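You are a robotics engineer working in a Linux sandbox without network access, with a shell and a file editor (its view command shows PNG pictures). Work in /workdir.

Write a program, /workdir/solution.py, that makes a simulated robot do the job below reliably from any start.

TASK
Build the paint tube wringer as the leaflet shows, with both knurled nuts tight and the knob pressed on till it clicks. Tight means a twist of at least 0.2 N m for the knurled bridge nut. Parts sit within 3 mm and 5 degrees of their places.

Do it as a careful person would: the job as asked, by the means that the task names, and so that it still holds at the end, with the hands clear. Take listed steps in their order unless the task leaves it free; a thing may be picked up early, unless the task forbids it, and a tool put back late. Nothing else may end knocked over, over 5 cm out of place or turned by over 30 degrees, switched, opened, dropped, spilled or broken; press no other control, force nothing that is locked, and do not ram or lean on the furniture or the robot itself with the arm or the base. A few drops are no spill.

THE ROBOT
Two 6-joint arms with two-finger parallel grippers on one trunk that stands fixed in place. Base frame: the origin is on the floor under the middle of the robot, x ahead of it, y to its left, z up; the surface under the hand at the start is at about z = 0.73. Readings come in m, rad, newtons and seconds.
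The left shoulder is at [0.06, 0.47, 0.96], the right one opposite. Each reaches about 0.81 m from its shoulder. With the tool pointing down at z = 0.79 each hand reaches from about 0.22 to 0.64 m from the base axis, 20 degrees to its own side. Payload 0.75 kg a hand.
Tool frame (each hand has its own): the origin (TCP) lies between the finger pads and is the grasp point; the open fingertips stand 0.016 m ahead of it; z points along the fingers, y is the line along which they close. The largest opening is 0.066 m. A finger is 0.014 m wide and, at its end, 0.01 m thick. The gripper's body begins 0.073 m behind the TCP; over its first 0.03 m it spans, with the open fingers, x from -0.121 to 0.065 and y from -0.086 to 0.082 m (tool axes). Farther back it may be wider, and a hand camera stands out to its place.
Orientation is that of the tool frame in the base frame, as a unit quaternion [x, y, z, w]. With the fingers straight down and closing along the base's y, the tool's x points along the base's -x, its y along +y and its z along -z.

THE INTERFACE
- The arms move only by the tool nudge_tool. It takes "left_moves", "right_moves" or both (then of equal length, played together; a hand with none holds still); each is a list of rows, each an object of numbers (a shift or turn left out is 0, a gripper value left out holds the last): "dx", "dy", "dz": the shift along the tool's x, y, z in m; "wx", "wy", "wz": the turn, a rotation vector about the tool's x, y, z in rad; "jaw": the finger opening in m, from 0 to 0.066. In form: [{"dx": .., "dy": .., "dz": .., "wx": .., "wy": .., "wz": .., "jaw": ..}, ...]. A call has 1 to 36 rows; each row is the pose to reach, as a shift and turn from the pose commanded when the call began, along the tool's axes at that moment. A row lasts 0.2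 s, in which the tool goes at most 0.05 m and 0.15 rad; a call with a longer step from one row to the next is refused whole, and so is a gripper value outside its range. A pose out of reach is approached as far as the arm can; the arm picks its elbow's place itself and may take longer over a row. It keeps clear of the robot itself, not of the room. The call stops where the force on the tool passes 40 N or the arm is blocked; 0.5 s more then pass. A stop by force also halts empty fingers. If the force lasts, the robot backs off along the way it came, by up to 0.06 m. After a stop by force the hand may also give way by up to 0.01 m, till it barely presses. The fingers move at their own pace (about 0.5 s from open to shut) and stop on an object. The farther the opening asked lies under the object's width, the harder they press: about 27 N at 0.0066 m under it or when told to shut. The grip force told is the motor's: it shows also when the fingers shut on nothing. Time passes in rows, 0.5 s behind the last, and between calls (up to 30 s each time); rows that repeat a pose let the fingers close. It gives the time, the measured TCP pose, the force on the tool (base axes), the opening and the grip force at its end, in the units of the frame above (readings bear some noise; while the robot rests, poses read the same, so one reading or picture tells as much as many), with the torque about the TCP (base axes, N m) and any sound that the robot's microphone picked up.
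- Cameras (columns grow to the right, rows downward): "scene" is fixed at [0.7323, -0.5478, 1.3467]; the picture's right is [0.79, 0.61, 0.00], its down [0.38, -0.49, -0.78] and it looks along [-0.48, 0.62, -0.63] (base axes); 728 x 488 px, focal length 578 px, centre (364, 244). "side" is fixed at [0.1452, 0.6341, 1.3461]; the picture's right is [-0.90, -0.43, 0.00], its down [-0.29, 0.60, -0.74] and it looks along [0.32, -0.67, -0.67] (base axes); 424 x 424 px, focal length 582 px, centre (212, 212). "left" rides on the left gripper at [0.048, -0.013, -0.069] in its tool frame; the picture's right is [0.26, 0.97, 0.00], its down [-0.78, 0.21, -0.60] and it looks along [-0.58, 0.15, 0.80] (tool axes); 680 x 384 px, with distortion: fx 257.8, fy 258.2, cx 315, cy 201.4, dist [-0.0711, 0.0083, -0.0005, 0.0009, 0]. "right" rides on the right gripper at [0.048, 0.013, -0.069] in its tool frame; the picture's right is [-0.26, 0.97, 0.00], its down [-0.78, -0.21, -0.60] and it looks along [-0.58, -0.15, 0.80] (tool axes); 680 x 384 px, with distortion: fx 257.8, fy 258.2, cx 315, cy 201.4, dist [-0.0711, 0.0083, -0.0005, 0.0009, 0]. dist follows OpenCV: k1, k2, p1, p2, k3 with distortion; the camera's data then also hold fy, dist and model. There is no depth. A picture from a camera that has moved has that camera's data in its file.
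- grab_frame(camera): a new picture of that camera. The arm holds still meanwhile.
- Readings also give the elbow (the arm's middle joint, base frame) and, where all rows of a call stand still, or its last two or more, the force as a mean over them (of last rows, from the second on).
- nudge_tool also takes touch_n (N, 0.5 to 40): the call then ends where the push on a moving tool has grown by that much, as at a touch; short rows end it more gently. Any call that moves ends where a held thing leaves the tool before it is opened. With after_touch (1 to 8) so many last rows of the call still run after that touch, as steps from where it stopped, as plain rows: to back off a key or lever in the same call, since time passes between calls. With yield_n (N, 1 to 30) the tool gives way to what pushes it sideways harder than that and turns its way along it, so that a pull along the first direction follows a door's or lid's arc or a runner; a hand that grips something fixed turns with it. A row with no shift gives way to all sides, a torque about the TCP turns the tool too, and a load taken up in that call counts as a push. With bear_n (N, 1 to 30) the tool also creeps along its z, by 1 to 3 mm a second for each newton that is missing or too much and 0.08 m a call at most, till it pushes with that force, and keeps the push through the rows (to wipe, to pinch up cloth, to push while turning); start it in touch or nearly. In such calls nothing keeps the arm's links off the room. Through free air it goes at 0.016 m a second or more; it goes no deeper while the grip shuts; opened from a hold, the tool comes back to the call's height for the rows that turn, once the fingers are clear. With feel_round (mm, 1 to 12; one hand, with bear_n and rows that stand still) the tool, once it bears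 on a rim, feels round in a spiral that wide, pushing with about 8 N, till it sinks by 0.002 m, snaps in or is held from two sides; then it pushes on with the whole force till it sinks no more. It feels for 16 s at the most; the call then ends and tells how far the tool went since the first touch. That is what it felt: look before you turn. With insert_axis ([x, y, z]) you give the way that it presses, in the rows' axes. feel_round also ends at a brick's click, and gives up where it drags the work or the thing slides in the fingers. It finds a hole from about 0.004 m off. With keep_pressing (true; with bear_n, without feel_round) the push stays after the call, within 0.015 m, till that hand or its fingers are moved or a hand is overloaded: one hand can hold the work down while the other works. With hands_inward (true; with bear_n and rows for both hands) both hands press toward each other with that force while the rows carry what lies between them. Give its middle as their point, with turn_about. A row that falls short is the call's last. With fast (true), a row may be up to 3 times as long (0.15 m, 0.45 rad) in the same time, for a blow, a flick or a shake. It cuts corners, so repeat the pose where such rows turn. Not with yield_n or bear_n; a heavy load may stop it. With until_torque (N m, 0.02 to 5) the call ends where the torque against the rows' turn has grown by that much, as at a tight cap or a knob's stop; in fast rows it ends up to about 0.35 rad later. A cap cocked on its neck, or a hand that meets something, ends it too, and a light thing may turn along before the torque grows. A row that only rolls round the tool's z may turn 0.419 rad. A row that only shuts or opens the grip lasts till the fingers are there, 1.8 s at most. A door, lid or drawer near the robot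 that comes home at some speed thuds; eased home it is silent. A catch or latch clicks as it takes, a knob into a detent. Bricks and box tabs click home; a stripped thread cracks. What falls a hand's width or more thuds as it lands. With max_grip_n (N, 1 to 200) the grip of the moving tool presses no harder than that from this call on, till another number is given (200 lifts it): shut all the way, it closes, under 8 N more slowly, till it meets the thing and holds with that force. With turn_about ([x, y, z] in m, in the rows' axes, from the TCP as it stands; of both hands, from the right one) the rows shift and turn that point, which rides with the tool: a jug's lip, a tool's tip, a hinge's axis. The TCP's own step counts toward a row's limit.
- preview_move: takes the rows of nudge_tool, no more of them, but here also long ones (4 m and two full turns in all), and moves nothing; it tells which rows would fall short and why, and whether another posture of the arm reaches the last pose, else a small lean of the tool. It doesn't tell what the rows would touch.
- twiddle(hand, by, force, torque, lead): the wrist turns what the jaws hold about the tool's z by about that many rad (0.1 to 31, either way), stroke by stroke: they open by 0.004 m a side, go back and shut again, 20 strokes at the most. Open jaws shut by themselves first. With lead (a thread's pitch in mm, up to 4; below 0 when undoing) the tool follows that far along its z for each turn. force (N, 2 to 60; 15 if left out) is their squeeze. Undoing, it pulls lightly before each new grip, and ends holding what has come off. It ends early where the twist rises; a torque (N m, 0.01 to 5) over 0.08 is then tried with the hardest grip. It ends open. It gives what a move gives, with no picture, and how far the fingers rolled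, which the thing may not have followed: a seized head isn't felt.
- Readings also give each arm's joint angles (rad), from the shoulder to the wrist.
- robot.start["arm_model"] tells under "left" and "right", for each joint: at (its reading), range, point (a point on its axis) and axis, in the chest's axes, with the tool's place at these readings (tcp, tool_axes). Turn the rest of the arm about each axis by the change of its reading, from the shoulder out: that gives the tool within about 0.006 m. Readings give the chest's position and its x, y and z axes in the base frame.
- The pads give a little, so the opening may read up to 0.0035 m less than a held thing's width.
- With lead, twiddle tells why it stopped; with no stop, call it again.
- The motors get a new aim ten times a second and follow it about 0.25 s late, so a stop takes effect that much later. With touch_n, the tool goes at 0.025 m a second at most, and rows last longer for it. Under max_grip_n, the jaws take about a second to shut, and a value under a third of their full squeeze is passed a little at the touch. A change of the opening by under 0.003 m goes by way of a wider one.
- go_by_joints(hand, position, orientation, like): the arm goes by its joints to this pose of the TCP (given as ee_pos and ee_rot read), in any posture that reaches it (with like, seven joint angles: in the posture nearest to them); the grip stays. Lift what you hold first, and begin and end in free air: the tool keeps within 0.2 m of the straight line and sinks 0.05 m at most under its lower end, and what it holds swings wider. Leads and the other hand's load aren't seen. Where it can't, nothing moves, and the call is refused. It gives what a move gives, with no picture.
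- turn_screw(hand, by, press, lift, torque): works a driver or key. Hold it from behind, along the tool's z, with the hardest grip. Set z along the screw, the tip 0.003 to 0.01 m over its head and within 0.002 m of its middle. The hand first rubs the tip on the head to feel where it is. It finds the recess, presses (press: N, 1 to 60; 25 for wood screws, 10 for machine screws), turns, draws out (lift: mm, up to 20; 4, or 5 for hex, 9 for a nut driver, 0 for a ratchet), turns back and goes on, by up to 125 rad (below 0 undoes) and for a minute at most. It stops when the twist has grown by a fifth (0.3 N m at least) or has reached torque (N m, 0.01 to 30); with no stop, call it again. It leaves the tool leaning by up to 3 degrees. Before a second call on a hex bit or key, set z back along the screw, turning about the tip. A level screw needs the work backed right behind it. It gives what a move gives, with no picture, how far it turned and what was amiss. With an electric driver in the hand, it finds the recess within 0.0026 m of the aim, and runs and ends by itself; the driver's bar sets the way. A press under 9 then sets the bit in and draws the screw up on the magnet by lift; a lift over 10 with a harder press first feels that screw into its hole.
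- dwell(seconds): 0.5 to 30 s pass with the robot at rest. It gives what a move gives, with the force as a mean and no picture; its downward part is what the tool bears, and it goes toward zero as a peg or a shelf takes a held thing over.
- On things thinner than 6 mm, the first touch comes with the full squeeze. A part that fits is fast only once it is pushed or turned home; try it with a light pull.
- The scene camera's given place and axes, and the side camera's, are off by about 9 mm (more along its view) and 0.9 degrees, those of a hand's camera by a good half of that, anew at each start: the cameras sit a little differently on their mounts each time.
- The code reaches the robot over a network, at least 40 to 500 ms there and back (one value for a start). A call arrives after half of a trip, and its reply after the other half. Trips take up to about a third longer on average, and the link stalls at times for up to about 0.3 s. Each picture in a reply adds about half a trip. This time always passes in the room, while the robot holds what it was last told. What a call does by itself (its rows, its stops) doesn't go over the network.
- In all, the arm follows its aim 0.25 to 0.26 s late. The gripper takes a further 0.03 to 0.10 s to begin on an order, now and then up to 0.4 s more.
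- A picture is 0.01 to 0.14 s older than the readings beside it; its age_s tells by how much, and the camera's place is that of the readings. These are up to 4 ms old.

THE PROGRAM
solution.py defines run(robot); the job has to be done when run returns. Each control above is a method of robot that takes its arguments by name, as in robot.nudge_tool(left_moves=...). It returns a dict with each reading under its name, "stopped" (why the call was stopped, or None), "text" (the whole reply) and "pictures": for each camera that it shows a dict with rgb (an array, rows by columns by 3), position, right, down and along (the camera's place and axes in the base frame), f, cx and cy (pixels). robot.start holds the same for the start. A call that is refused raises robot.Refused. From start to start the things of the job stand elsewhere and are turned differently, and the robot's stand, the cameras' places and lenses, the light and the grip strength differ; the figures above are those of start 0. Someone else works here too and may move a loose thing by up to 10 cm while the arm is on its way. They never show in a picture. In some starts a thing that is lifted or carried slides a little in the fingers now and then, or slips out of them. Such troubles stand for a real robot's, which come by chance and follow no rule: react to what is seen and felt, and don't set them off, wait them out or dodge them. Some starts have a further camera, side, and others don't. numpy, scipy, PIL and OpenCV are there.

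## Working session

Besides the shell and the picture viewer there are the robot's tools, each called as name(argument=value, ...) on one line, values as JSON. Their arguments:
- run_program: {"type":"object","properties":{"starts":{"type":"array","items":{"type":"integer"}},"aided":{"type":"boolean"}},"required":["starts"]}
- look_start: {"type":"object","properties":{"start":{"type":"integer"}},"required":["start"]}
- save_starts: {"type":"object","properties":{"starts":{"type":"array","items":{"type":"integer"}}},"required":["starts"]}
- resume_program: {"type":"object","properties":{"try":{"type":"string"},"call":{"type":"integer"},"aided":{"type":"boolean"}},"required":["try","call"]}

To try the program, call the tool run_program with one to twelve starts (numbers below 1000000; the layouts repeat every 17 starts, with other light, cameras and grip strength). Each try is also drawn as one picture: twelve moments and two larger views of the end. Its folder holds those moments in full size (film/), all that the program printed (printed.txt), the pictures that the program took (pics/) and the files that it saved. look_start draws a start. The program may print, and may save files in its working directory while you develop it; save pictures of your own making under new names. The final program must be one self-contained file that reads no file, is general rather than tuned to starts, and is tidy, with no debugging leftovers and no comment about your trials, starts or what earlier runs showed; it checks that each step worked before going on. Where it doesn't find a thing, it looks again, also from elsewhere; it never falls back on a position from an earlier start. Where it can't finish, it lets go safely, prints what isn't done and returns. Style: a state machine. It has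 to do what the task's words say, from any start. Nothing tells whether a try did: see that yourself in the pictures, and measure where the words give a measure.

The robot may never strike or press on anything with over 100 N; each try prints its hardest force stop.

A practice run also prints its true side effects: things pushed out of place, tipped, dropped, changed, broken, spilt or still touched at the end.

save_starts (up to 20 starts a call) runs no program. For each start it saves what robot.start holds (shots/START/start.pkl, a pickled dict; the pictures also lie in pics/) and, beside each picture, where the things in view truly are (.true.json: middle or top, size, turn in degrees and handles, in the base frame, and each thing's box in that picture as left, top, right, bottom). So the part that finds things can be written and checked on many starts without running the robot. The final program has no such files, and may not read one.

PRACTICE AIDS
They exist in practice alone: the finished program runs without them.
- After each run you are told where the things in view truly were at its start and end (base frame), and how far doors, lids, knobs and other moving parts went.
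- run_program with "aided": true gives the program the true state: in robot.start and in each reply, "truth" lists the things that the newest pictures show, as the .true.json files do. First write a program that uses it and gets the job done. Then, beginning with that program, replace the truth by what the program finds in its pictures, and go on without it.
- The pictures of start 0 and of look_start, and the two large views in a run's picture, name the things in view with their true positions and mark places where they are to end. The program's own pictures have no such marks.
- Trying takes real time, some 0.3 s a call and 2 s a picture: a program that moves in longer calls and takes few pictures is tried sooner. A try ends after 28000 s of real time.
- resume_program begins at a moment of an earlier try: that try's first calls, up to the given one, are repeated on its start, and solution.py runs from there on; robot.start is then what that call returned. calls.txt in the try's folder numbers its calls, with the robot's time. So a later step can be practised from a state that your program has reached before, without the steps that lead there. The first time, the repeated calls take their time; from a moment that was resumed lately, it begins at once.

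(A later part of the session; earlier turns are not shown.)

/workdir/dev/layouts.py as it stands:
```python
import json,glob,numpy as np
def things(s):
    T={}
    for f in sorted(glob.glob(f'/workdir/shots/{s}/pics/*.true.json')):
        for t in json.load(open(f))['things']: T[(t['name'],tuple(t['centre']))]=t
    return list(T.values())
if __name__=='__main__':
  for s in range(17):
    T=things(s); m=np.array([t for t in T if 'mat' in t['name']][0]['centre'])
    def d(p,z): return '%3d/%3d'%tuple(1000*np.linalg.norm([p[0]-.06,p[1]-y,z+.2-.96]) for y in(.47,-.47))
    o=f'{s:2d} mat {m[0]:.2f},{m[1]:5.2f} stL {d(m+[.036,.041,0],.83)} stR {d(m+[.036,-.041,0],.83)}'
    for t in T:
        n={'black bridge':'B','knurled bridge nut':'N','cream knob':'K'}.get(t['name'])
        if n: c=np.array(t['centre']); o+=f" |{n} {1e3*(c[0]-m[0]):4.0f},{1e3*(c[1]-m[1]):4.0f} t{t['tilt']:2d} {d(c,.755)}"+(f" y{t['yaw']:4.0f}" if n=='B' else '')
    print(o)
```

```bash
cd /workdir && cat src/10_geometry.py src/20_camera.py
```

```text
"""Builds the paint tube wringer: rollers, bridge, two nuts, knob.

All places are kept in the work mat's frame: the origin is the middle of the mat's top face, x points away
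from the robot, y to its left, z up. The mat's printed grid tells where a hand camera truly is; from that
each arm is calibrated, and the parts are measured by fitting their shapes to the edges in the pictures.
"""
from functools import cached_property

import cv2
import numpy as np
from scipy.optimize import least_squares
from scipy.spatial import ConvexHull
from scipy.spatial.transform import Rotation

# ---------------------------------------------------------------------------------------------- geometry

EX, EY, EZ = np.eye(3)
MM = 0.001
DOWN = np.diag([-1.0, 1.0, -1.0])


class Trouble(Exception):
    """A step did not work."""


def pose(rot=None, pos=None):
    out = np.eye(4)
    if rot is not None:
        out[:3, :3] = rot
    if pos is not None:
        out[:3, 3] = pos
    return out


def turn(vector):
    return cv2.Rodrigues(np.asarray(vector, float))[0]


def turn_of(rot):
    return Rotation.from_matrix(rot).as_rotvec()


def rot_y(angle):
    c, s = np.cos(angle), np.sin(angle)
    return np.array([[c, 0, s], [0, 1, 0], [-s, 0, c]])


def rot_z(angle):
    c, s = np.cos(angle), np.sin(angle)
    return np.array([[c, -s, 0], [s, c, 0], [0, 0, 1]])


def inverse(a):
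    return pose(a[:3, :3].T, -a[:3, :3].T @ a[:3, 3])


def carry(a, points):
    return np.asarray(points, float) @ a[:3, :3].T + a[:3, 3]


def shifted(a, shift):
    return pose(a[:3, :3], a[:3, 3] + shift)


def stepped(a, step):
    """The pose shifted by step[:3] and turned about its own origin by step[3:], both in the outer axes."""
    return pose(turn(step[3:]) @ a[:3, :3], a[:3, 3] + step[:3])


def gap(a, b):
    """The step that takes pose b to pose a."""
    return np.r_[a[:3, 3] - b[:3, 3], turn_of(a[:3, :3] @ b[:3, :3].T)]


def norm(v, axis=-1):
    return np.linalg.norm(v, axis=axis)


def unit(v):
    v = np.asarray(v, float)
    return v / (norm(v)[..., None] + 1e-12)


def angle_between(a, b):
    return np.arccos(np.clip(unit(a) @ unit(b), -1, 1))


def swing(a, b):
    """The least rotation that takes direction a to direction b."""
    return turn(unit(np.cross(a, b)) * angle_between(a, b))


def nearest_rotation(matrix):
    u, _, vt = np.linalg.svd(matrix)
    return u @ vt


def yaw_of(a):
    return np.arctan2(a[1, 0], a[0, 0])


def wrap(angle):
    return (angle + np.pi) % (2 * np.pi) - np.pi


# ---------------------------------------------------------------------------------------------- pictures

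MAT_HALF = np.array([0.17, 0.26])
MAT_HEIGHT = 0.738
TABLE = -0.008
PITCH = 0.02
GRID_X = np.arange(-0.15, 0.151, PITCH)
GRID_Y = np.arange(-0.24, 0.241, PITCH)
GRID = np.array([[[x, y, 0], [0, PITCH, 0]] for x in GRID_X for y in GRID_Y[:-1]]
                + [[[x, y, 0], [PITCH, 0, 0]] for x in GRID_X[:-1] for y in GRID_Y])


def sample(image, pixels):
    """The image's values at these pixel places; zero outside it."""
    flat = pixels.reshape(-1, 2).astype(np.float32)
    count = len(flat)
    flat = np.concatenate([flat, np.zeros((256 - count % 256, 2), np.float32)]).reshape(-1, 256, 2)
    out = cv2.remap(image, flat, None, cv2.INTER_LINEAR, borderMode=cv2.BORDER_CONSTANT)
    return out.reshape((-1,) + image.shape[2:])[:count].reshape(pixels.shape[:-1] + image.shape[2:])


def shrink(mask, size):
    return cv2.erode(mask.astype(np.uint8), np.ones((size, size), np.uint8)) > 0


def grow(mask, size):
    return cv2.dilate(mask.astype(np.uint8), np.ones((size, size), np.uint8)) > 0


class View:
    """One picture, its lens and the place of its camera."""

    def __init__(self, picture):
        self.rgb = np.asarray(picture["rgb"])
        self.focal = np.array([picture["f"], picture.get("fy", picture["f"])], float)
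        self.centre = np.array([picture["cx"], picture["cy"]], float)
        self.dist = np.array(picture.get("dist", [0] * 5), float)
        axes = np.c_[picture["right"], picture["down"], picture["along"]]
        self.read = pose(nearest_rotation(axes), picture["position"])
        self.place = self.read
        self.height, self.width = self.rgb.shape[:2]
        self.located = False
        self.tool = None
        self.fingers = np.zeros((self.height, self.width), bool)

    @cached_property
    def soft(self):
        return cv2.GaussianBlur(self.rgb.astype(np.float32), (0, 0), 0.7)

    def green(self):
        r, g, b = np.moveaxis(self.soft, 2, 0)
        total = r + g + b + 12
        return (g - r > 0.035 * total) & (g - b > 0.005 * total)

    def pale(self):
        """Pixels much brighter than the mat and of little colour, as the table's are."""
        rgb, green = self.soft, self.green()
        level = np.median(rgb[green].sum(1)) if green.any() else 200
        return (rgb.sum(2) > 1.5 * level) & (rgb[..., 0] < 1.45 * rgb[..., 2]) & ~green

    def _distort(self, x, y):
        k1, k2, p1, p2, k3 = self.dist
        r2 = np.minimum(x * x + y * y, 6)
        gain = 1 + r2 * (k1 + r2 * (k2 + r2 * k3))
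        return gain, 2 * p1 * x * y + p2 * (r2 + 2 * x * x), p1 * (r2 + 2 * y * y) + 2 * p2 * x * y

    def project(self, points, place=None):
        place = self.place if place is None else place
        local = (np.asarray(points, float) - place[:3, 3]) @ place[:3, :3]
        depth = np.maximum(local[..., 2], 1e-4)
        x, y = local[..., 0] / depth, local[..., 1] / depth
        gain, dx, dy = self._distort(x, y)
        return np.stack([x * gain + dx, y * gain + dy], -1) * self.focal + self.centre

    def rays(self, pixels):
        """Directions in the camera's axes."""
        seen = (np.asarray(pixels, float) - self.centre) / self.focal
        x, y = seen[..., 0], seen[..., 1]
        for _ in range(8):
            gain, dx, dy = self._distort(x, y)
            x, y = (seen[..., 0] - dx) / gain, (seen[..., 1] - dy) / gain
        return np.stack([x, y, np.ones_like(x)], -1)

    def on_plane(self, pixels, height):
        way = self.rays(pixels) @ self.place[:3, :3].T
        return self.place[:3, 3] + way * ((height - self.place[2, 3]) / np.minimum(way[..., 2], -1e-3))[..., None]

    def shows(self, points, margin=2):
        """Which of the points lie in the picture, clear of the hand's own fingers."""
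        points = np.asarray(points, float)
        ahead = unit(points - self.place[:3, 3]) @ self.place[:3, 2] > 0.4
        u, v = np.moveaxis(self.project(points), -1, 0)
        inside = ahead & (u >= margin) & (v >= margin) & (u < self.width - 1 - margin) & (v < self.height - 1 - margin)
        return inside & ~self.fingers[np.where(inside, v, 0).round().astype(int), np.where(inside, u, 0).round().astype(int)]


class GridFit:
    """Finds where a camera truly is from the mat's printed grid."""

    def __init__(self, view):
        self.view = view
        self.mat = view.green()
        self.inner = shrink(self.mat, 3).astype(np.float32)
        self.light = np.log(view.rgb.astype(np.float32).sum(2) + 20)

    def run(self, guess, blind):
        """Sets the view's place; blind means that the guess may be degrees and centimetres off."""
        view = self.view
        view.place = guess
        if blind:
            view.located = self._lock() and self._refine((4, 2)) and self._choose_cell(guess) and self._refine((2, 2))
        else:
            view.located = self._refine((4, 2, 2))
            miss = gap(view.place, guess)
            view.located = view.located and norm(miss[:3]) < 7 * MM and norm(miss[3:]) < 0.03
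        if not view.located:
            view.place = guess
        return view.located

    def _lines(self, span):
        """Model points on the grid, where each was seen, and the direction across its line."""
        view = self.view
        points = GRID[:, 0, None] + GRID[:, 1, None] * np.linspace(0.12, 0.88, 13)[None, :, None]
        points = points[view.shows(points[:, 6])]
        pixels = view.project(points)
        along = pixels[:, -1] - pixels[:, 0]
        across = unit(along[:, ::-1] * [-1, 1])
        beside = points[:, 6] + unit(points[:, -1] - points[:, 0])[:, [1, 0, 2]] * PITCH
        spacing = np.abs(((view.project(beside) - pixels[:, 6]) * across).sum(1))
        use = (sample(self.inner, pixels[:, 6]) > 0.9) & (norm(along) > 5) & (spacing > 7)
        points, pixels, across, spacing = points[use, 6], pixels[use], across[use], spacing[use]
        if len(points) == 0:
            return points, pixels[:, 6], across
        steps = np.arange(-span - 3, span + 3.01, 0.5)
        probe = pixels[:, :, None] + steps[None, None, :, None] * across[:, None, None]
        light, on_mat = sample(self.light, probe), sample(self.inner, probe) > 0.99
        light = cv2.GaussianBlur(light.reshape(-1, len(steps)), (7, 1), 1.2).reshape(light.shape)
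        rise, fall = light[..., 5:-5] - light[..., :-10], light[..., 5:-5] - light[..., 10:]
        valid = on_mat[..., 5:-5] & on_mat[..., :-10] & on_mat[..., 10:]
        steps, count = steps[5:-5], valid.sum(1)
        ridge = (np.clip(np.minimum(rise, fall) / 2 + (rise + fall) / 4, -0.15, 0.15) * valid).sum(1)
        ridge = ridge / np.maximum(count, 1) * (count >= 7) * (np.abs(steps) < spacing[:, None] / 2)
        rows, top = np.arange(len(ridge)), ridge[:, 1:-1].argmax(1) + 1
        a, b, c = ridge[rows, top - 1], ridge[rows, top], ridge[rows, top + 1]
        offset = steps[top] + 0.25 * (a - c) / np.minimum(a - 2 * b + c, -1e-9)
        good = (b > 0.008) & (b >= a) & (b >= c) & (a > 0) & (c > 0)
        return points[good], (pixels[:, 6] + offset[:, None] * across)[good], across[good]

    def _refine(self, spans):
        view, start = self.view, self.view.place
        trust = 1 / np.r_[[0.01] * 3, [0.05] * 3] ** 2
        for span in spans:
            points, seen, across = self._lines(span)
            if len(points) < 30:
                return False
            scale = span / 3 if span > 2 else 0.35

            def errors(place):
                return ((view.project(points, place) - seen) * across).sum(1)

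            for _ in range(3):
                error = errors(view.place)
                slope = np.stack([(errors(stepped(view.place, e * 1e-5)) - error) / 1e-5 for e in np.eye(6)], 1)
                weight = 1 / (scale ** 2 + error ** 2)
                normal = slope.T @ (slope * weight[:, None]) + np.diag(trust)
                pull = slope.T @ (weight * error) + gap(view.place, start) * trust
                view.place = stepped(view.place, -np.linalg.solve(normal, pull))
        view.information = normal
        close = np.abs(errors(view.place)) < 0.5
        return close.sum() >= 30 and close.mean() > 0.8

    def _ridges(self):
        """Rays through bright line pixels on the mat, and the normals of the planes that hold those lines."""
        view = self.view
        ridge = cv2.GaussianBlur(self.light, (0, 0), 0.9) - cv2.GaussianBlur(self.light, (0, 0), 2.2)
        ridge = np.clip(ridge * shrink(self.mat, 7), -0.03, 0.03)
        du, dv = cv2.Sobel(ridge, -1, 1, 0), cv2.Sobel(ridge, -1, 0, 1)
        uu, uv, vv = (cv2.GaussianBlur(k, (0, 0), 3) for k in (du * du, du * dv, dv * dv))
        v, u = np.nonzero((np.hypot(uu - vv, 2 * uv) > 0.55 * (uu + vv)) & (ridge > 0.004))
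        every = max(1, len(u) // 4000)
        u, v = u[::every], v[::every]
        slant = np.arctan2(2 * uv[v, u], uu[v, u] - vv[v, u]) / 2
        rays = view.rays(np.c_[u, v])
        return unit(rays), unit(np.cross(rays, view.rays(np.c_[u - np.sin(slant), v + np.cos(slant)])))

    def _lock(self):
        """The camera's axes from the lines' directions, its height from their spacing, its place within a cell."""
        view = self.view
        rays, normals = self._ridges()
        if len(rays) < 100:
            return False
        rot = view.place[:3, :3]
        for scale in (0.1, 0.1, 0.05, 0.05, 0.03, 0.03, 0.02, 0.02):
            turned = normals @ rot.T
            family = (np.abs(turned[:, 1]) < np.abs(turned[:, 0])).astype(int)
            error, slope = (turned * np.eye(3)[family]).sum(1), np.cross(turned, np.eye(3)[family])
            weight = 1 / (1 + (error / scale) ** 2) ** 2
            normal = slope.T @ (slope * weight[:, None]) + 1e-3 * np.eye(3)
            rot = turn(-np.linalg.solve(normal, slope.T @ (weight * error))) @ rot
        use = np.abs(error) < 0.15
        rays, family = rays[use] @ rot.T, family[use]
        if min((family == 0).sum(), (family == 1).sum()) < 20:
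            return False
        x_axis, y_axis = (self._vanishing(rays[family == k], k) for k in (0, 1))
        fix = nearest_rotation(np.array([x_axis, y_axis, np.cross(x_axis, y_axis)]))
        rays = rays @ fix.T
        steep = rays[:, 2] < -0.55
        rays, family = rays[steep], family[steep]
        if min((family == 0).sum(), (family == 1).sum()) < 20:
            return False
        heights = view.place[2, 3] + np.arange(-0.03, 0.03, 0.0005)
        spread = np.where(family == 1, rays[:, 0], rays[:, 1]) / -rays[:, 2]
        waves = np.exp(2j * np.pi * np.outer(heights, spread) / PITCH)
        waves = np.c_[waves[:, family == 1].mean(1), waves[:, family == 0].mean(1)]
        best = np.abs(waves).sum(1).argmax()
        xy = np.array([GRID_X[0], GRID_Y[0]]) - np.angle(waves[best]) * PITCH / (2 * np.pi)
        xy += PITCH * np.round((view.place[:2, 3] - xy) / PITCH)
        view.place = pose(fix @ rot, [*xy, heights[best]])
        return True

    @staticmethod
    def _vanishing(rays, k):
        """The direction near axis k about which the rays bunch most sharply into lines."""
        rays, best = rays[::max(1, len(rays) // 700)], np.zeros(2)
        for side, rise, width in ((0.005, 0.008, 0.003), (0.001, 0.0016, 0.002)):
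            tries = best + np.array([[i * side, j * rise] for i in range(-5, 6) for j in range(-10, 11)])
            angles = np.arctan2(rays[:, 1 - k] - tries[:, :1] * rays[:, k], tries[:, 1:] * rays[:, k] - rays[:, 2])
            size = int(np.pi / width) + 1
            bins = np.clip((angles + np.pi / 2) / width, 0, size - 1).astype(int) + size * np.arange(len(tries))[:, None]
            counts = np.bincount(bins.ravel(), minlength=size * len(tries)).reshape(len(tries), size)
            best = tries[((counts[:, 1:] + counts[:, :-1]) ** 2).sum(1).argmax()]
        axis = np.zeros(3)
        axis[k], axis[1 - k], axis[2] = 1, best[0], best[1]
        return unit(axis)

    def _choose_cell(self, guess):
        """The grid repeats; the mat's outline tells by how many whole cells the place is off."""
        view = self.view
        cells = np.stack(np.meshgrid(np.arange(-0.24, 0.241, PITCH), np.arange(-0.33, 0.331, PITCH), [0.0]), -1)
        cells = cells.reshape(-1, 3)
        points = cells[:, None] + np.array([[i, j, 0] for i in (-5, 0, 5) for j in (-5, 0, 5)]) * MM
        votes = sample(self.inner - 0.4 * view.pale().astype(np.float32), view.project(points))
        votes = (votes * view.shows(points)).mean(1)
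        shifts = PITCH * np.array([[i, j, 0] for i in range(-3, 4) for j in range(-3, 4)])
        scores = np.array([votes[(np.abs(cells + s)[:, :2] < MAT_HALF).all(1)].sum()
                           - (norm(view.place[:3, 3] + s - guess[:3, 3]) / 0.025) ** 2 / 2 for s in shifts])
        view.place = shifted(view.place, shifts[scores.argmax()])
        return np.diff(np.sort(scores))[-1] > 1.5


def find_mat(views):
    """The mat's pose in the robot's base frame, to a centimetre or two."""
    step = 0.005
    xs, ys = np.arange(0.0, 0.9, step), np.arange(-0.7, 0.7, step)
    best = (-np.inf, None)
    marks = [view.green().astype(np.float32) - 0.5 * view.pale().astype(np.float32) for view in views]
    for yaw in np.radians(np.arange(-30, 31, 2)):
        points = np.stack(np.meshgrid(xs, ys, [MAT_HEIGHT], indexing="ij"), -1)[:, :, 0] @ rot_z(yaw).T
        votes = sum(sample(mark, view.project(points)) * view.shows(points) for mark, view in zip(marks, views))
        size = tuple(int(n) | 1 for n in np.round(2 * MAT_HALF[::-1] / step))
        score = cv2.blur(votes.astype(np.float32), size, borderType=cv2.BORDER_CONSTANT)
        if score.max() > best[0]:
            best = (score.max(), pose(rot_z(yaw), points[score >= 0.998 * score.max()].mean(0)))
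    if best[0] < 0.15:
        raise Trouble("the work mat is not in view")
    return best[1]
```

```bash
cd /workdir && cat src/25_shapes.py src/27_parts.py
```

```text
# ---------------------------------------------------------------------------------------------- shapes

def block(xs, ys, zs):
    return np.array([[x, y, z] for x in xs for y in ys for z in zs], float)


def ring(radius, height, sides=24, at=(0, 0)):
    angles = np.arange(sides) * 2 * np.pi / sides
    return np.c_[at[0] + radius * np.cos(angles), at[1] + radius * np.sin(angles), np.full(sides, height)]


def rod(*rings, sides=24, at=(0, 0)):
    """A round body along z from (radius, height) pairs."""
    return np.concatenate([ring(radius, height, sides, at) for radius, height in rings])


def prism(outline, ys):
    return np.array([[x, y, z] for x, z in outline for y in ys], float)


FINGER = [(16, -1.5, 8.5, 0, 2.5), (0, -8, 12.5, 1, 9.5), (-20, -16, 19.5, 2.2, 18.5), (-42, -27, 29, 3.5, 26),
          (-52, -27, 29, 4, 28), (-73, -22, 23, 5, 28)]


def finger(opening, side):
    """A finger's cross-sections in the tool's frame, from its tip back."""
    return np.array([[[x, side * (y + opening / MM / 2), z] for x, y in ((a, c), (b, c), (b, d), (a, d))]
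                     for z, a, b, c, d in FINGER]) * MM


def finger_mask(view, mount, opening):
    mask = np.zeros((view.height, view.width), np.uint8)
    for side in (-1, 1):
        sections = finger(opening, side)
        for near, far in zip(sections, sections[1:]):
            points = np.linspace(near, far, 8).reshape(-1, 3)
            points = points[unit(points - mount[:3, 3]) @ mount[:3, 2] > 0.2]
            if len(points) > 2:
                cv2.fillConvexPoly(mask, cv2.convexHull(view.project(points, mount).round().astype(np.int32)), 1)
    return grow(mask, 5)


class Shape:
    """A rigid thing as a union of convex bodies (corner points in mm), with points along its edges."""

    def __init__(self, bodies, holes=(), step=2.0):
        self.bodies = [np.asarray(body, float) * MM for body in bodies]
        self.planes, rows = [], []
        for body in self.bodies:
            hull = ConvexHull(body)
            self.planes.append(np.unique(hull.equations.round(6), axis=0))
            for i, j in ((i, j) for i, beside in enumerate(hull.neighbors) for j in beside if i < j):
                one, other = hull.equations[[i, j], :3]
                if one @ other < 0.9995:
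                    a, b = body[np.intersect1d(hull.simplices[i], hull.simplices[j])]
                    count = max(1, round(norm(b - a) / MM / step))
                    rows += [[a + (b - a) * (k + 0.5) / count, unit(b - a), one, other] for k in range(count)]
        sharp = [one @ other < 0.8 for _, _, one, other in rows]
        for points, facing in holes:
            tangents = unit(np.roll(points, -1, 0) - np.roll(points, 1, 0))
            rows += [[point * MM, tangent, facing, facing] for point, tangent in zip(points, tangents)]
            sharp += [True] * len(points)
        self.points, self.tangents, self.one, self.other = np.moveaxis(np.array(rows), 1, 0)
        self.sharp = np.array(sharp)
        self.corners = np.concatenate(self.bodies)
        self.middle = (self.corners.min(0) + self.corners.max(0)) / 2
        self.radius = norm(self.corners - self.middle).max()

    def hides(self, place, eye, points):
        """Which of the points lie behind this thing, as seen from the eye."""
        eye, points = carry(inverse(place), eye), carry(inverse(place), points)
        hidden = np.zeros(len(points), bool)
        near = np.nonzero(norm(np.cross(unit(points - eye), self.middle - eye)) < self.radius)[0]
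        for planes in self.planes if len(near) else ():
            start, rate = planes[:, :3] @ eye + planes[:, 3] + 0.15 * MM, (points[near] - eye) @ planes[:, :3].T
            cut = -start / np.where(np.abs(rate) < 1e-12, 1e-12, rate)
            hidden[near] |= np.where(rate < 0, cut, 0).max(1).clip(0) < np.where(rate >= 0, cut, 1).min(1).clip(max=1)
        return hidden

    def edges(self, place, view, others=()):
        """The edge points that the view shows, their directions, and which of them belong to the outline."""
        eye = view.place[:3, 3]
        sight = carry(inverse(place), eye) - self.points
        one, other = (sight * self.one).sum(1) > 0, (sight * self.other).sum(1) > 0
        index = np.nonzero((one != other) | (one & self.sharp))[0]
        index = index[view.shows(carry(place, self.points[index]), 6)]
        for shape, where in [(self, place), *others]:
            index = index[~shape.hides(where, eye, carry(place, self.points[index]))]
        return carry(place, self.points[index]), self.tangents[index] @ place[:3, :3].T, (one != other)[index]


COLOUR_MIX = np.array([[1, 1, 1], [2.5, -2.5, 0], [1, 1, -2]]).T / 3
CLEAR_EDGE = 0.06


def edge_peaks(view, points, tangents, span):
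    """For each model point: its pixel, the direction across its edge, and the colour steps along that line."""
    pixels = view.project(points)
    along = unit(view.project(points + 0.1 * MM * tangents) - pixels)
    across = along[:, ::-1] * [-1, 1]
    steps = np.arange(-span - 1, span + 1.01, 0.5)
    probe = pixels[:, None, None] + steps[:, None, None] * across[:, None, None] + np.c_[[-1.2, 0, 1.2]] * along[:, None, None]
    colours = sample(view.soft, probe).mean(2)
    change = norm((colours[:, 2:] - colours[:, :-2]) @ COLOUR_MIX) / (colours.mean((1, 2))[:, None] + 25)
    a, b, c = change[:, :-2], change[:, 1:-1], change[:, 2:]
    offsets = steps[2:-2] + 0.25 * np.clip((a - c) / np.minimum(a - 2 * b + c, -1e-9), -1, 1)
    strength = np.where((b > a) & (b >= c), b ** 2 / (b ** 2 + CLEAR_EDGE ** 2), 0)
    return pixels, across, offsets, strength * (0.5 + 0.5 * b / (change.max(1, keepdims=True) + 1e-9))


def fit(shape, guess, views, spread, others=(), spans=(8, 4, 3)):
    """Moves the shape onto the pictures' edges. The spread (six deviations in the outer axes, or their
    covariance) tells how far from the guess it may be. Gives the pose and a score from 0 to 1."""
    spread = np.asarray(spread, float)
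    trust = np.linalg.inv(np.diag(spread ** 2) if spread.ndim == 1 else spread)
    place, score = guess, 0.0
    for span in spans:
        slopes, offsets, strengths = [], [], []
        for view in views:
            points, tangents, _ = shape.edges(place, view, others)
            if len(points):
                pixels, across, offset, strength = edge_peaks(view, points, tangents, span)
                slope = np.stack([((view.project(points + 1e-5 * e) - pixels) * across).sum(1) for e in np.eye(3)], 1) / 1e-5
                slopes.append(np.c_[slope, np.cross(points - place[:3, 3], slope)])
                offsets.append(offset)
                strengths.append(strength)
        if sum(map(len, slopes)) < 12:
            return place, 0.0
        slope, offset, strength = map(np.concatenate, (slopes, offsets, strengths))
        step, away = np.zeros(6), gap(place, guess)
        for width in np.geomspace(span / 2.5, max(0.6, span / 7), 7):
            miss = offset - (slope @ step)[:, None]
            belief = strength * np.exp(-(miss / width) ** 2 / 2)
            belief /= belief.sum(1, keepdims=True) + 0.15
            weight = 0.5 / max(1, width) ** 2
            step += np.linalg.solve(weight * slope.T @ (slope * belief.sum(1)[:, None]) + trust,
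                                    weight * slope.T @ (belief * miss).sum(1) - trust @ (away + step))
        place = stepped(place, step)
        score = (strength * np.exp(-(offset - (slope @ step)[:, None]) ** 2 / 2)).max(1).mean()
    return place, score


# ---------------------------------------------------------------------------------------------- the kit

SLOT_X, STUD_X, STUD_Y, STUD_TOP, CHEEK_TOP = 20.0, 37.0, 40.0, 93.3, 74.0
BRIDGE_THICK = 9.0
SHAFT_END = 67.6
ALONG_SHAFT = turn([np.pi / 2, 0, 0])


def frame_shape():
    bodies = [block((-55, 59.6), (-57.8, 57.8), (5, 15)), block((-49.3, -20.6), (-25.3, 25.3), (15, 19.5)),
              prism([(-9.7, 15), (52, 15), (46, CHEEK_TOP), (2, CHEEK_TOP)], (46, 49.7))]
    for side in (-1, 1):
        faces = (34.2 * side, 46 * side)
        bodies += [prism([(-9.7, 15), (15.7, 15), (15.7, 69), (13.8, CHEEK_TOP), (2, CHEEK_TOP)], faces),
                   prism([(52, 15), (24.3, 15), (24.3, 69), (26.2, CHEEK_TOP), (46, CHEEK_TOP)], faces),
                   block((14, 26), faces, (15, 33.7)),
                   rod((2.7, CHEEK_TOP), (2.7, STUD_TOP - 1), (1.8, STUD_TOP), sides=12, at=(STUD_X, STUD_Y * side))]
    return Shape(bodies, step=3)


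def roller_shape(long_end):
    return Shape([rod((10.8, -32.5), (10.8, 32.5)), rod((3, -44.3), (3.8, -43.3), (3.8, long_end - 1), (3, long_end), sides=12)])


FRAME = frame_shape()
STEEL, BRASS = roller_shape(SHAFT_END), roller_shape(44.3)
BRIDGE = Shape([block((-23, 23), (-51.9, 51.9), (0, BRIDGE_THICK))] + [block((-10, -4), (y - 4, y + 4), (-8, 0)) for y in (-40, 40)],
               [(ring(3.2, z, 12, (10, y)), way * EZ) for y in (-STUD_Y, STUD_Y) for z, way in ((BRIDGE_THICK, 1), (0, -1))])
NUT = Shape([rod((13.3, 4), (13.3, 13), (12.5, 14), sides=32), rod((6.5, 0), (6.5, 4), sides=16)],
            [(ring(3.1, 14, 10), EZ), (ring(3.1, 0, 10), -EZ)])
KNOB = Shape([rod((18.8, 8), (18.8, 19.8), (16, 23), sides=36), rod((9.5, 0), (9.5, 8), sides=20)], [(ring(4, 0, 10), -EZ)])


def spread_about(place, deviations, origin):
    """The covariance at an origin, in the outer axes, of deviations along and about the axes of a place."""
    lever = np.kron(np.eye(2), place[:3, :3])
    lever[:3, 3:] = np.cross(place[:3, :3].T, origin - place[:3, 3]).T
    return lever @ np.diag(np.asarray(deviations) ** 2) @ lever.T
```

```bash
cd /workdir && cat src/30_arm.py dev/exp.py
```

```text
# ---------------------------------------------------------------------------------------------- arms

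UPPER_ARM, ELBOW_OFFSET, FOREARM, HAND = 0.3059, 0.1959, 0.300, 0.1998
REACH = 0.592
OPEN = 0.066
ROW_KEYS = ("dx", "dy", "dz", "wx", "wy", "wz")


def forward(shoulder, q):
    """Tool pose for the angles of waist, shoulder, elbow, forearm roll, wrist bend and wrist roll."""
    waist = rot_z(q[0])
    forearm = waist @ rot_y(q[1] + q[2])
    tool = forearm @ rot_z(q[3]) @ rot_y(q[4]) @ rot_z(q[5])
    upper = waist @ rot_y(q[1] + ELBOW_OFFSET)[:, 2]
    return pose(tool, shoulder + upper * UPPER_ARM + forearm[:, 2] * FOREARM + tool[:, 2] * HAND)


def backward(shoulder, tool):
    """The joint angles for a tool pose, with the elbow up."""
    wrist = tool[:3, 3] - tool[:3, 2] * HAND - shoulder
    span = np.clip(norm(wrist), 0.05, UPPER_ARM + FOREARM - 1e-6)
    waist, slope = np.arctan2(wrist[1], wrist[0]), np.arctan2(np.hypot(wrist[0], wrist[1]), wrist[2])
    upper = slope - np.arccos((UPPER_ARM ** 2 + span ** 2 - FOREARM ** 2) / (2 * UPPER_ARM * span)) - ELBOW_OFFSET
    fore = slope + np.arccos((FOREARM ** 2 + span ** 2 - UPPER_ARM ** 2) / (2 * FOREARM * span))
    rest = (rot_z(waist) @ rot_y(fore)).T @ tool[:3, :3]
    return np.array([waist, upper, fore - upper, np.arctan2(rest[1, 2], rest[0, 2]),
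                     np.arccos(np.clip(rest[2, 2], -1, 1)), np.arctan2(rest[2, 1], -rest[2, 0])])


class Calibration:
    """Turns an arm's read joint angles into its true pose: joint zeros, the arm's foot, the camera's mount."""

    SPREAD = np.r_[0.02, 0.01, 0.01, 0.05, 0.04, 0.06, 0.03, 0.03, 0.005, 0.005, 0.005, 0.03, [0.006] * 3, [0.007] * 3]

    def __init__(self, shoulder, base, mount):
        self.shoulder, self.base_guess, self.mount_guess = shoulder, base, mount
        self.sightings = []
        self._set(np.zeros(18))

    def _set(self, values):
        self.values, self.zeros = values, values[:6]
        self.base = stepped(self.base_guess, values[6:12])
        self.mount = stepped(self.mount_guess, values[12:])

    def tool(self, q):
        return self.base @ forward(self.shoulder, q + self.zeros)

    def joints(self, tool):
        return backward(self.shoulder, inverse(self.base) @ tool) - self.zeros

    def add(self, q, view):
        lever = np.eye(6)
        lever[:3, 3:] = np.cross(np.eye(3), view.place[:3, 2] * 0.085).T
        spread = lever @ np.linalg.inv(view.information) @ lever.T + np.diag(np.r_[[0.25 * MM] * 3, [0.0008] * 3] ** 2)
        self.sightings.append((q, view.place, np.linalg.cholesky(np.linalg.inv(spread)).T @ lever))

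        def errors(values):
            self._set(values)
            misses = [weight @ gap(place, self.tool(q) @ self.mount) for q, place, weight in self.sightings]
            return np.concatenate(misses + [values / self.SPREAD])

        self._set(least_squares(errors, self.values, x_scale=self.SPREAD, loss="soft_l1", f_scale=3, max_nfev=8).x)


class Friction:
    """How far each joint trails its command: a sag, and a dead band against the way it moves."""

    def __init__(self):
        self.state = np.c_[[0, -18, -9, 0, 0, 0], [5.5, 14, 5.5, 2.5, 3, 3.5]] * 1e-3
        self.spread = np.array([np.diag([5e-3, 2.5e-3]) ** 2] * 6)

    def lag(self, ways):
        return self.state[:, 0] + ways * self.state[:, 1]

    def unsettle(self, amount):
        self.spread += np.diag([amount, amount / 3]) ** 2

    def learn(self, ways, lags, noise):
        for j in np.nonzero(np.abs(ways) > 0.9)[0]:
            row = np.array([1, ways[j]])
            gain = self.spread[j] @ row / (row @ self.spread[j] @ row + noise ** 2)
            self.state[j] += gain * np.clip(lags[j] - row @ self.state[j], -0.012, 0.012)
            self.spread[j] -= np.outer(gain, row @ self.spread[j])
        self.state[:, 1] = np.clip(self.state[:, 1], 0.001, 0.03)


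class Arm:
    """One arm with its camera. Poses given to it and taken from it are true ones, in the mat's frame."""

    def __init__(self, robot, side, mat):
        start = robot.start
        self.robot, self.side = robot, side
        self.outward = 1 if side == "left" else -1
        self.shoulder = np.array(start["chest position"]) + start["arm_model"][side]["point"][1]
        self.note(start)
        self.command = self.read
        self.model = Calibration(self.shoulder, inverse(mat), inverse(self.read) @ View(start["pictures"][side]).read)
        self.friction = Friction()
        self.ways = np.zeros(6)
        self.aim = self.q
        self.touch_up = np.eye(4)

    def note(self, reply):
        self.read = pose(Rotation.from_quat(reply[self.side + "_ee_rot"]).as_matrix(), reply[self.side + "_ee_pos"])
        self.q = backward(self.shoulder, self.read)
        self.opening = reply[self.side + "_gripper_width"]
        self.force = np.array(reply.get(self.side + "_mean force", reply[self.side + "_contact_force"]))
        self.reply = reply
        return reply

    @property
    def tool(self):
        return self.touch_up @ self.model.tool(self.q)

    @property
    def root(self):
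        return carry(self.model.base, self.shoulder)

    def joints(self, tool):
        return self.model.joints(inverse(self.touch_up) @ tool)

    def stretch(self, tool):
        return norm(tool[:3, 3] - tool[:3, 2] * HAND - self.root)

    def reaches(self, tool, limit=REACH):
        if not 0.25 < self.stretch(tool) < limit:
            return False
        q = self.joints(tool)
        return q[1] < 1.17 and abs(q[3]) < 2.0 and 0.3 < q[4] < 2.1 and abs(q[5]) < 2.95

    def look(self, learn=False):
        """A picture from the hand camera, with the camera's true place."""
        view = View(self.robot.grab_frame(camera=self.side)["pictures"][self.side])
        self.read = view.read @ inverse(self.model.mount_guess)
        self.q = backward(self.shoulder, self.read)
        view.fingers = finger_mask(view, self.model.mount, self.opening)
        guess = self.model.tool(self.q) @ self.model.mount
        fit = GridFit(view)
        if len(self.model.sightings) < 6 or not fit.run(guess, blind=False):
            fit.run(guess, blind=True)
            if len(self.model.sightings) >= 6 and norm(gap(view.place, guess)[:3]) > 8 * MM:
                view.place, view.located = guess, False
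        if view.located and learn:
            self.model.add(self.q, view)
        elif view.located:
            self.touch_up = view.place @ inverse(guess)
        else:
            view.place = self.touch_up @ guess
        view.tool = view.place @ inverse(self.model.mount)
        return view

    def _route(self, start, goal, speed):
        """Joint angles along a straight line of the tool; the wrist roll goes the way its range allows."""
        a, b = forward(self.shoulder, start), forward(self.shoulder, goal)
        tip = turn_of(swing(a[:3, 2], b[:3, 2]))
        spin = abs(goal[5] - start[5]) + abs(goal[0] - start[0]) + abs(goal[3] - start[3]) + norm(tip)
        count = max(norm(b[:3, 3] - a[:3, 3]) / speed, spin / min(0.12, speed * 8))
        shares = np.arange(1, int(count) + 2) / (int(count) + 1)
        if count > 4:
            shares = np.r_[shares[0] / 3, shares[:-1], 1 - shares[0] / 3, 1 - shares[0] / 9, 1]
        route = []
        for share in shares:
            q = backward(self.shoulder, pose(turn(tip * share) @ a[:3, :3], a[:3, 3] + share * (b - a)[:3, 3]))
            q[5] = start[5] + share * (goal[5] - start[5])
            route.append(q)
        return route

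    def _send(self, commands, **options):
        """Plays commanded poses, split where a step or a call would be too long. True if all were played."""
        poses, last = [], self.command
        for command in commands:
            step = gap(command, last)
            parts = int(max(norm(step[:3]) / 0.048, norm(step[3:]) / 0.145)) + 1
            poses += [stepped(last, step * (k + 1) / parts) for k in range(parts)]
            last = command
        while poses:
            batch, poses = poses[:36], poses[36:]
            local = [inverse(self.command) @ p for p in batch]
            rows = [dict(zip(ROW_KEYS, np.r_[p[:3, 3], turn_of(p[:3, :3])].tolist())) for p in local]
            reply = self.note(self.robot.nudge_tool(**{self.side + "_moves": rows}, **options))
            if reply["stopped"] or "short" in reply["text"]:
                self.command = self.read
                return False
            self.command = batch[-1]
        return True

    def move(self, *goals, speed=0.03, free=True, wait=1):
        """Goes straight from goal to goal, each joint led by its friction. Not free: the tool may touch something."""
        route = [self.q if free else self.aim]
        for goal in goals:
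            route += self._route(route[-1], self.joints(goal), speed)
        commands, held = [], route[0].copy()
        for q in route[1:]:
            moving = np.abs(q - held) > 0.0006
            self.ways = np.where(moving, np.sign(q - held), self.ways)
            held = np.where(moving, q, held)
            commands.append(forward(self.shoulder, q + self.friction.lag(self.ways)))
        travel = np.abs(route[-1] - route[0]).max()
        self.aim = route[-1]
        done = self._send(commands + commands[-1:] * wait)
        self.friction.unsettle(0.0008 + 0.006 * min(travel, 0.6))
        if done and free:
            lags = backward(self.shoulder, self.command) - self.q
            self.friction.learn(self.ways, lags, 0.0015 + 0.12 * min(speed, travel / 3))
        return done

    def settle(self, goal, within=0.5 * MM, point=(0, 0, 0), up=0.8 * MM, tries=8):
        """Corrects the pose till a point that rides with the tool is where the goal puts it."""
        for _ in range(tries):
            miss = carry(goal, point) - carry(self.tool, point)
            if norm(miss[:2]) < within and abs(miss[2]) < max(up, within) and norm(gap(goal, self.tool)[3:]) < 0.008 + 6 * within:
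                return True
            self.move(goal, speed=0.008)
        return False

    def set_jaws(self, opening, squeeze=None):
        options = {} if squeeze is None else {"max_grip_n": squeeze}
        return self.note(self.robot.nudge_tool(**{self.side + "_moves": [{"jaw": float(opening)}] * 3}, **options))

    def reset_command(self, goal=None):
        """Goes by the joints to a pose in free air, so that the commanded pose is known exactly again."""
        self.aim = self.q if goal is None else self.joints(goal)
        self.command = forward(self.shoulder, self.aim + self.friction.lag(0))
        self.ways = np.zeros(6)
        self.note(self.robot.go_by_joints(hand=self.side, position=self.command[:3, 3].tolist(),
                                          orientation=Rotation.from_matrix(self.command[:3, :3]).as_quat().tolist(),
                                          like=self.reply[self.side + "_joint angles"]))


from main import *
import harness as H, main
def ori(yaw=0,pitch=0,roll=0): return rot_z(np.radians(yaw))@DOWN@rot_y(np.radians(pitch))@turn([np.radians(roll),0,0])
def vantage(arm,target,dist,yaw,lean):
    """tool pose looking at the target"""
    R=turn(lean)@rot_z(yaw)@DOWN; C=R@arm.model.mount[:3,:3]
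    G=pose(R,target-dist*(C@unit([0,-0.3,1]))-R@arm.model.mount[:3,3]); return G
TOUR=((0.30,0,0,0),(0.26,-50,0,0),(0.22,-100,0,0),(0.22,-40,20,0),(0.22,-10,0,25),(0.22,20,-15,0),(0.22,60,0,0),(0.22,100,0,-10),(0.22,40,10,-20),(0.2,0,0,0))
def calibrate(arm):
    for dist,yaw,lx,ly in TOUR:
        o=arm.outward; az=np.arctan2(*(-arm.root[1::-1]))
        for k in range(12):
            G=vantage(arm,np.array([0,0.06*o,0])+unit(arm.root*[1,1,0])*0.02*k,dist,az+np.radians(yaw)*o,rot_z(az)@np.radians([lx*o,ly,0]))
            if arm.reaches(G,0.57): break
        else: print('skip'); continue
        G[2,3]=max(G[2,3],0.135)
        arm.move(G,wait=2); pre=arm.model.tool(arm.q)@arm.model.mount; v=arm.look(learn=True); e=gap(v.place,arm.model.tool(arm.q)@arm.model.mount); e0=gap(v.place,pre)
        print(arm.side,v.located,'pre',e0[:3]*1e3,np.degrees(e0[3:]),'post',e[:3]*1e3,'mount',arm.model.values[12:15]*1e3)
def setup(robot):
    robot=H.Proxy(robot); H.log_views(main)
    mat=find_mat([View(p) for p in robot.start['pictures'].values()])
    L,R=Arm(robot,'left',mat),Arm(robot,'right',mat)
    return robot,L,R
def park(a): return a.model.base@pose(DOWN,[0.33,0.45*a.outward,1.0])
def resume(robot,f):
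    robot=H.Proxy(robot); H.log_views(main); robot.n=int(f.split('_')[-1].split('.')[0])
    L,R=H.load('/workdir/runs/'+f,robot)[:2]
    return robot,L,R
import layouts,os
def MAT():
    s=int(os.getcwd().split('start')[-1])%17
    m=np.array([t for t in layouts.things(s) if 'mat' in t['name']][0]['centre']); m[2]=0.738; return m
def all_truth(robot,names):
    T={}
    for cam in ('scene','side','left','right'):
        if cam not in robot.start['pictures'] and cam=='side': continue
        robot.grab_frame(camera=cam)
        for t in robot.truth: T[(t['name'],tuple(t['centre']))]=t
        if all(any(n in k[0] for k in T) for n in names): break
    return list(T.values())
def truth(robot,name,near=None):
    m=MAT(); c=[(np.array(t['centre'])-m,t) for t in all_truth(robot,[name]) if name in t['name']]
    if near is not None: c.sort(key=lambda k:norm(k[0]-near))
    return c[0] if c else (None,None)
def tell(robot,*names):
    m=MAT()
    print('   T',' ; '.join(f"{t['name'].split()[-1]} {((np.array(t['centre'])-m)*1e3).round().astype(int)} y{t['yaw']:.0f} t{t['tilt']}" for t in all_truth(robot,names) if any(n in t['name'] for n in names)))
def up(G,h): return shifted(G,[0,0,h])
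def aim_cam(arm,target,eye,roll=0):
    """tool pose with the camera at eye looking at target (target in the free upper part of the picture)"""
    d=unit(np.array(target)-eye); look=arm.model.mount[:3,:3]@unit([0,-0.35,1])
    R0=rot_z(roll)@DOWN; R=swing(R0@look,d)@R0
    return pose(R,eye-R@arm.model.mount[:3,3])
def short(r): return ' | '.join(l for l in r['text'].splitlines() if not l.startswith(('chest','left_e','right_e','left_j','right_j','truth','left_ft','right_ft','clock')))
def best_roll(arm,f):
    c=[(np.abs(arm.joints(G)[[3,5]]).sum(),G) for G in map(f,np.radians(np.arange(-180,180,15))) if arm.reaches(G)]
    return min(c,key=lambda k:k[0])[1] if c else None
def see(arm,target,eye):
    G=best_roll(arm,lambda r:aim_cam(arm,target,np.array(eye),r))
    if G is None: print('no view'); return
    arm.move(G,wait=2); return arm.look()
def tpick(robot,arm,name,R,z=0.020,near=None,jaw=0.066,squeeze=None,off=(0,0,0)):
    c,t=truth(robot,name,near); arm.set_jaws(jaw)
    for i in range(3):
        G=pose(R,np.array([c[0],c[1],z])+off); arm.move(up(G,0.12)); arm.move(up(G,0.04)); arm.look()
        c2,t=truth(robot,name,c)
        if norm(c2-c)<0.002: break
        c=c2; arm.move(up(G,0.12))
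    arm.settle(up(G,0.035),0.8*MM); arm.move(G,speed=0.01); e=gap(arm.tool,G)[:3]*1e3
    r=arm.set_jaws(0.0,squeeze); print('pick',name,c*1e3,'err',e,arm.opening,r[arm.side+'_gripper_force']); arm.look(); arm.move(up(G,0.12),speed=0.015); arm.look(); tell(robot,name); print('   tool',arm.tool[:3,3]*1e3)
    return G
def show_under(robot,A,B):
    o=A.outward; p=np.array([0.06,0.03*o,0.28]); z=unit([0.0,-o,-0.5])
    S=best_roll(A,lambda r:pose(swing(-EZ,z)@rot_z(r)@DOWN,p)); A.move(up(A.tool,0.08),S)
    tip=carry(S,[0,0,0.018])
    for d in ([0.0,-0.14*o,-0.01],[0.02,-0.13*o,-0.04],[-0.04,-0.12*o,-0.0]): see(B,tip,tip+d)
    B.move(park(B))
FLAT=[3e-3,3e-3,1e-6,1e-6,1e-6,0.04]
def in_hand(arm,shape,held,frame,others=()):
    v=arm.look(); g=v.tool@held
    p,s=fit(shape,g,[v],spread_about(v.tool,[3e-3,3e-4,2e-3,0.02,0.08,0.01],g[:3,3]),spans=(10,5,3))
    f,s2=fit(FRAME,frame,[v],FLAT,[(shape,p)]+[(a,frame@b) for a,b in others])
    h=inverse(v.tool)@p; print(f'  held {s:.2f}',gap(h,held)[:3]*1e3,np.degrees(gap(h,held)[3:]),f'frame {s2:.2f}',f[:2,3]*1e3,round(np.degrees(yaw_of(f)),2),v.located)
    return h,f
SEAT={'steel':pose(ALONG_SHAFT,[.02,0,.038]),'brass':pose(ALONG_SHAFT,[.02,0,.059]),'bridge':pose(None,[.027,0,.074])}
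ROLL=[(STEEL,SEAT['steel']),(BRASS,SEAT['brass'])]
```

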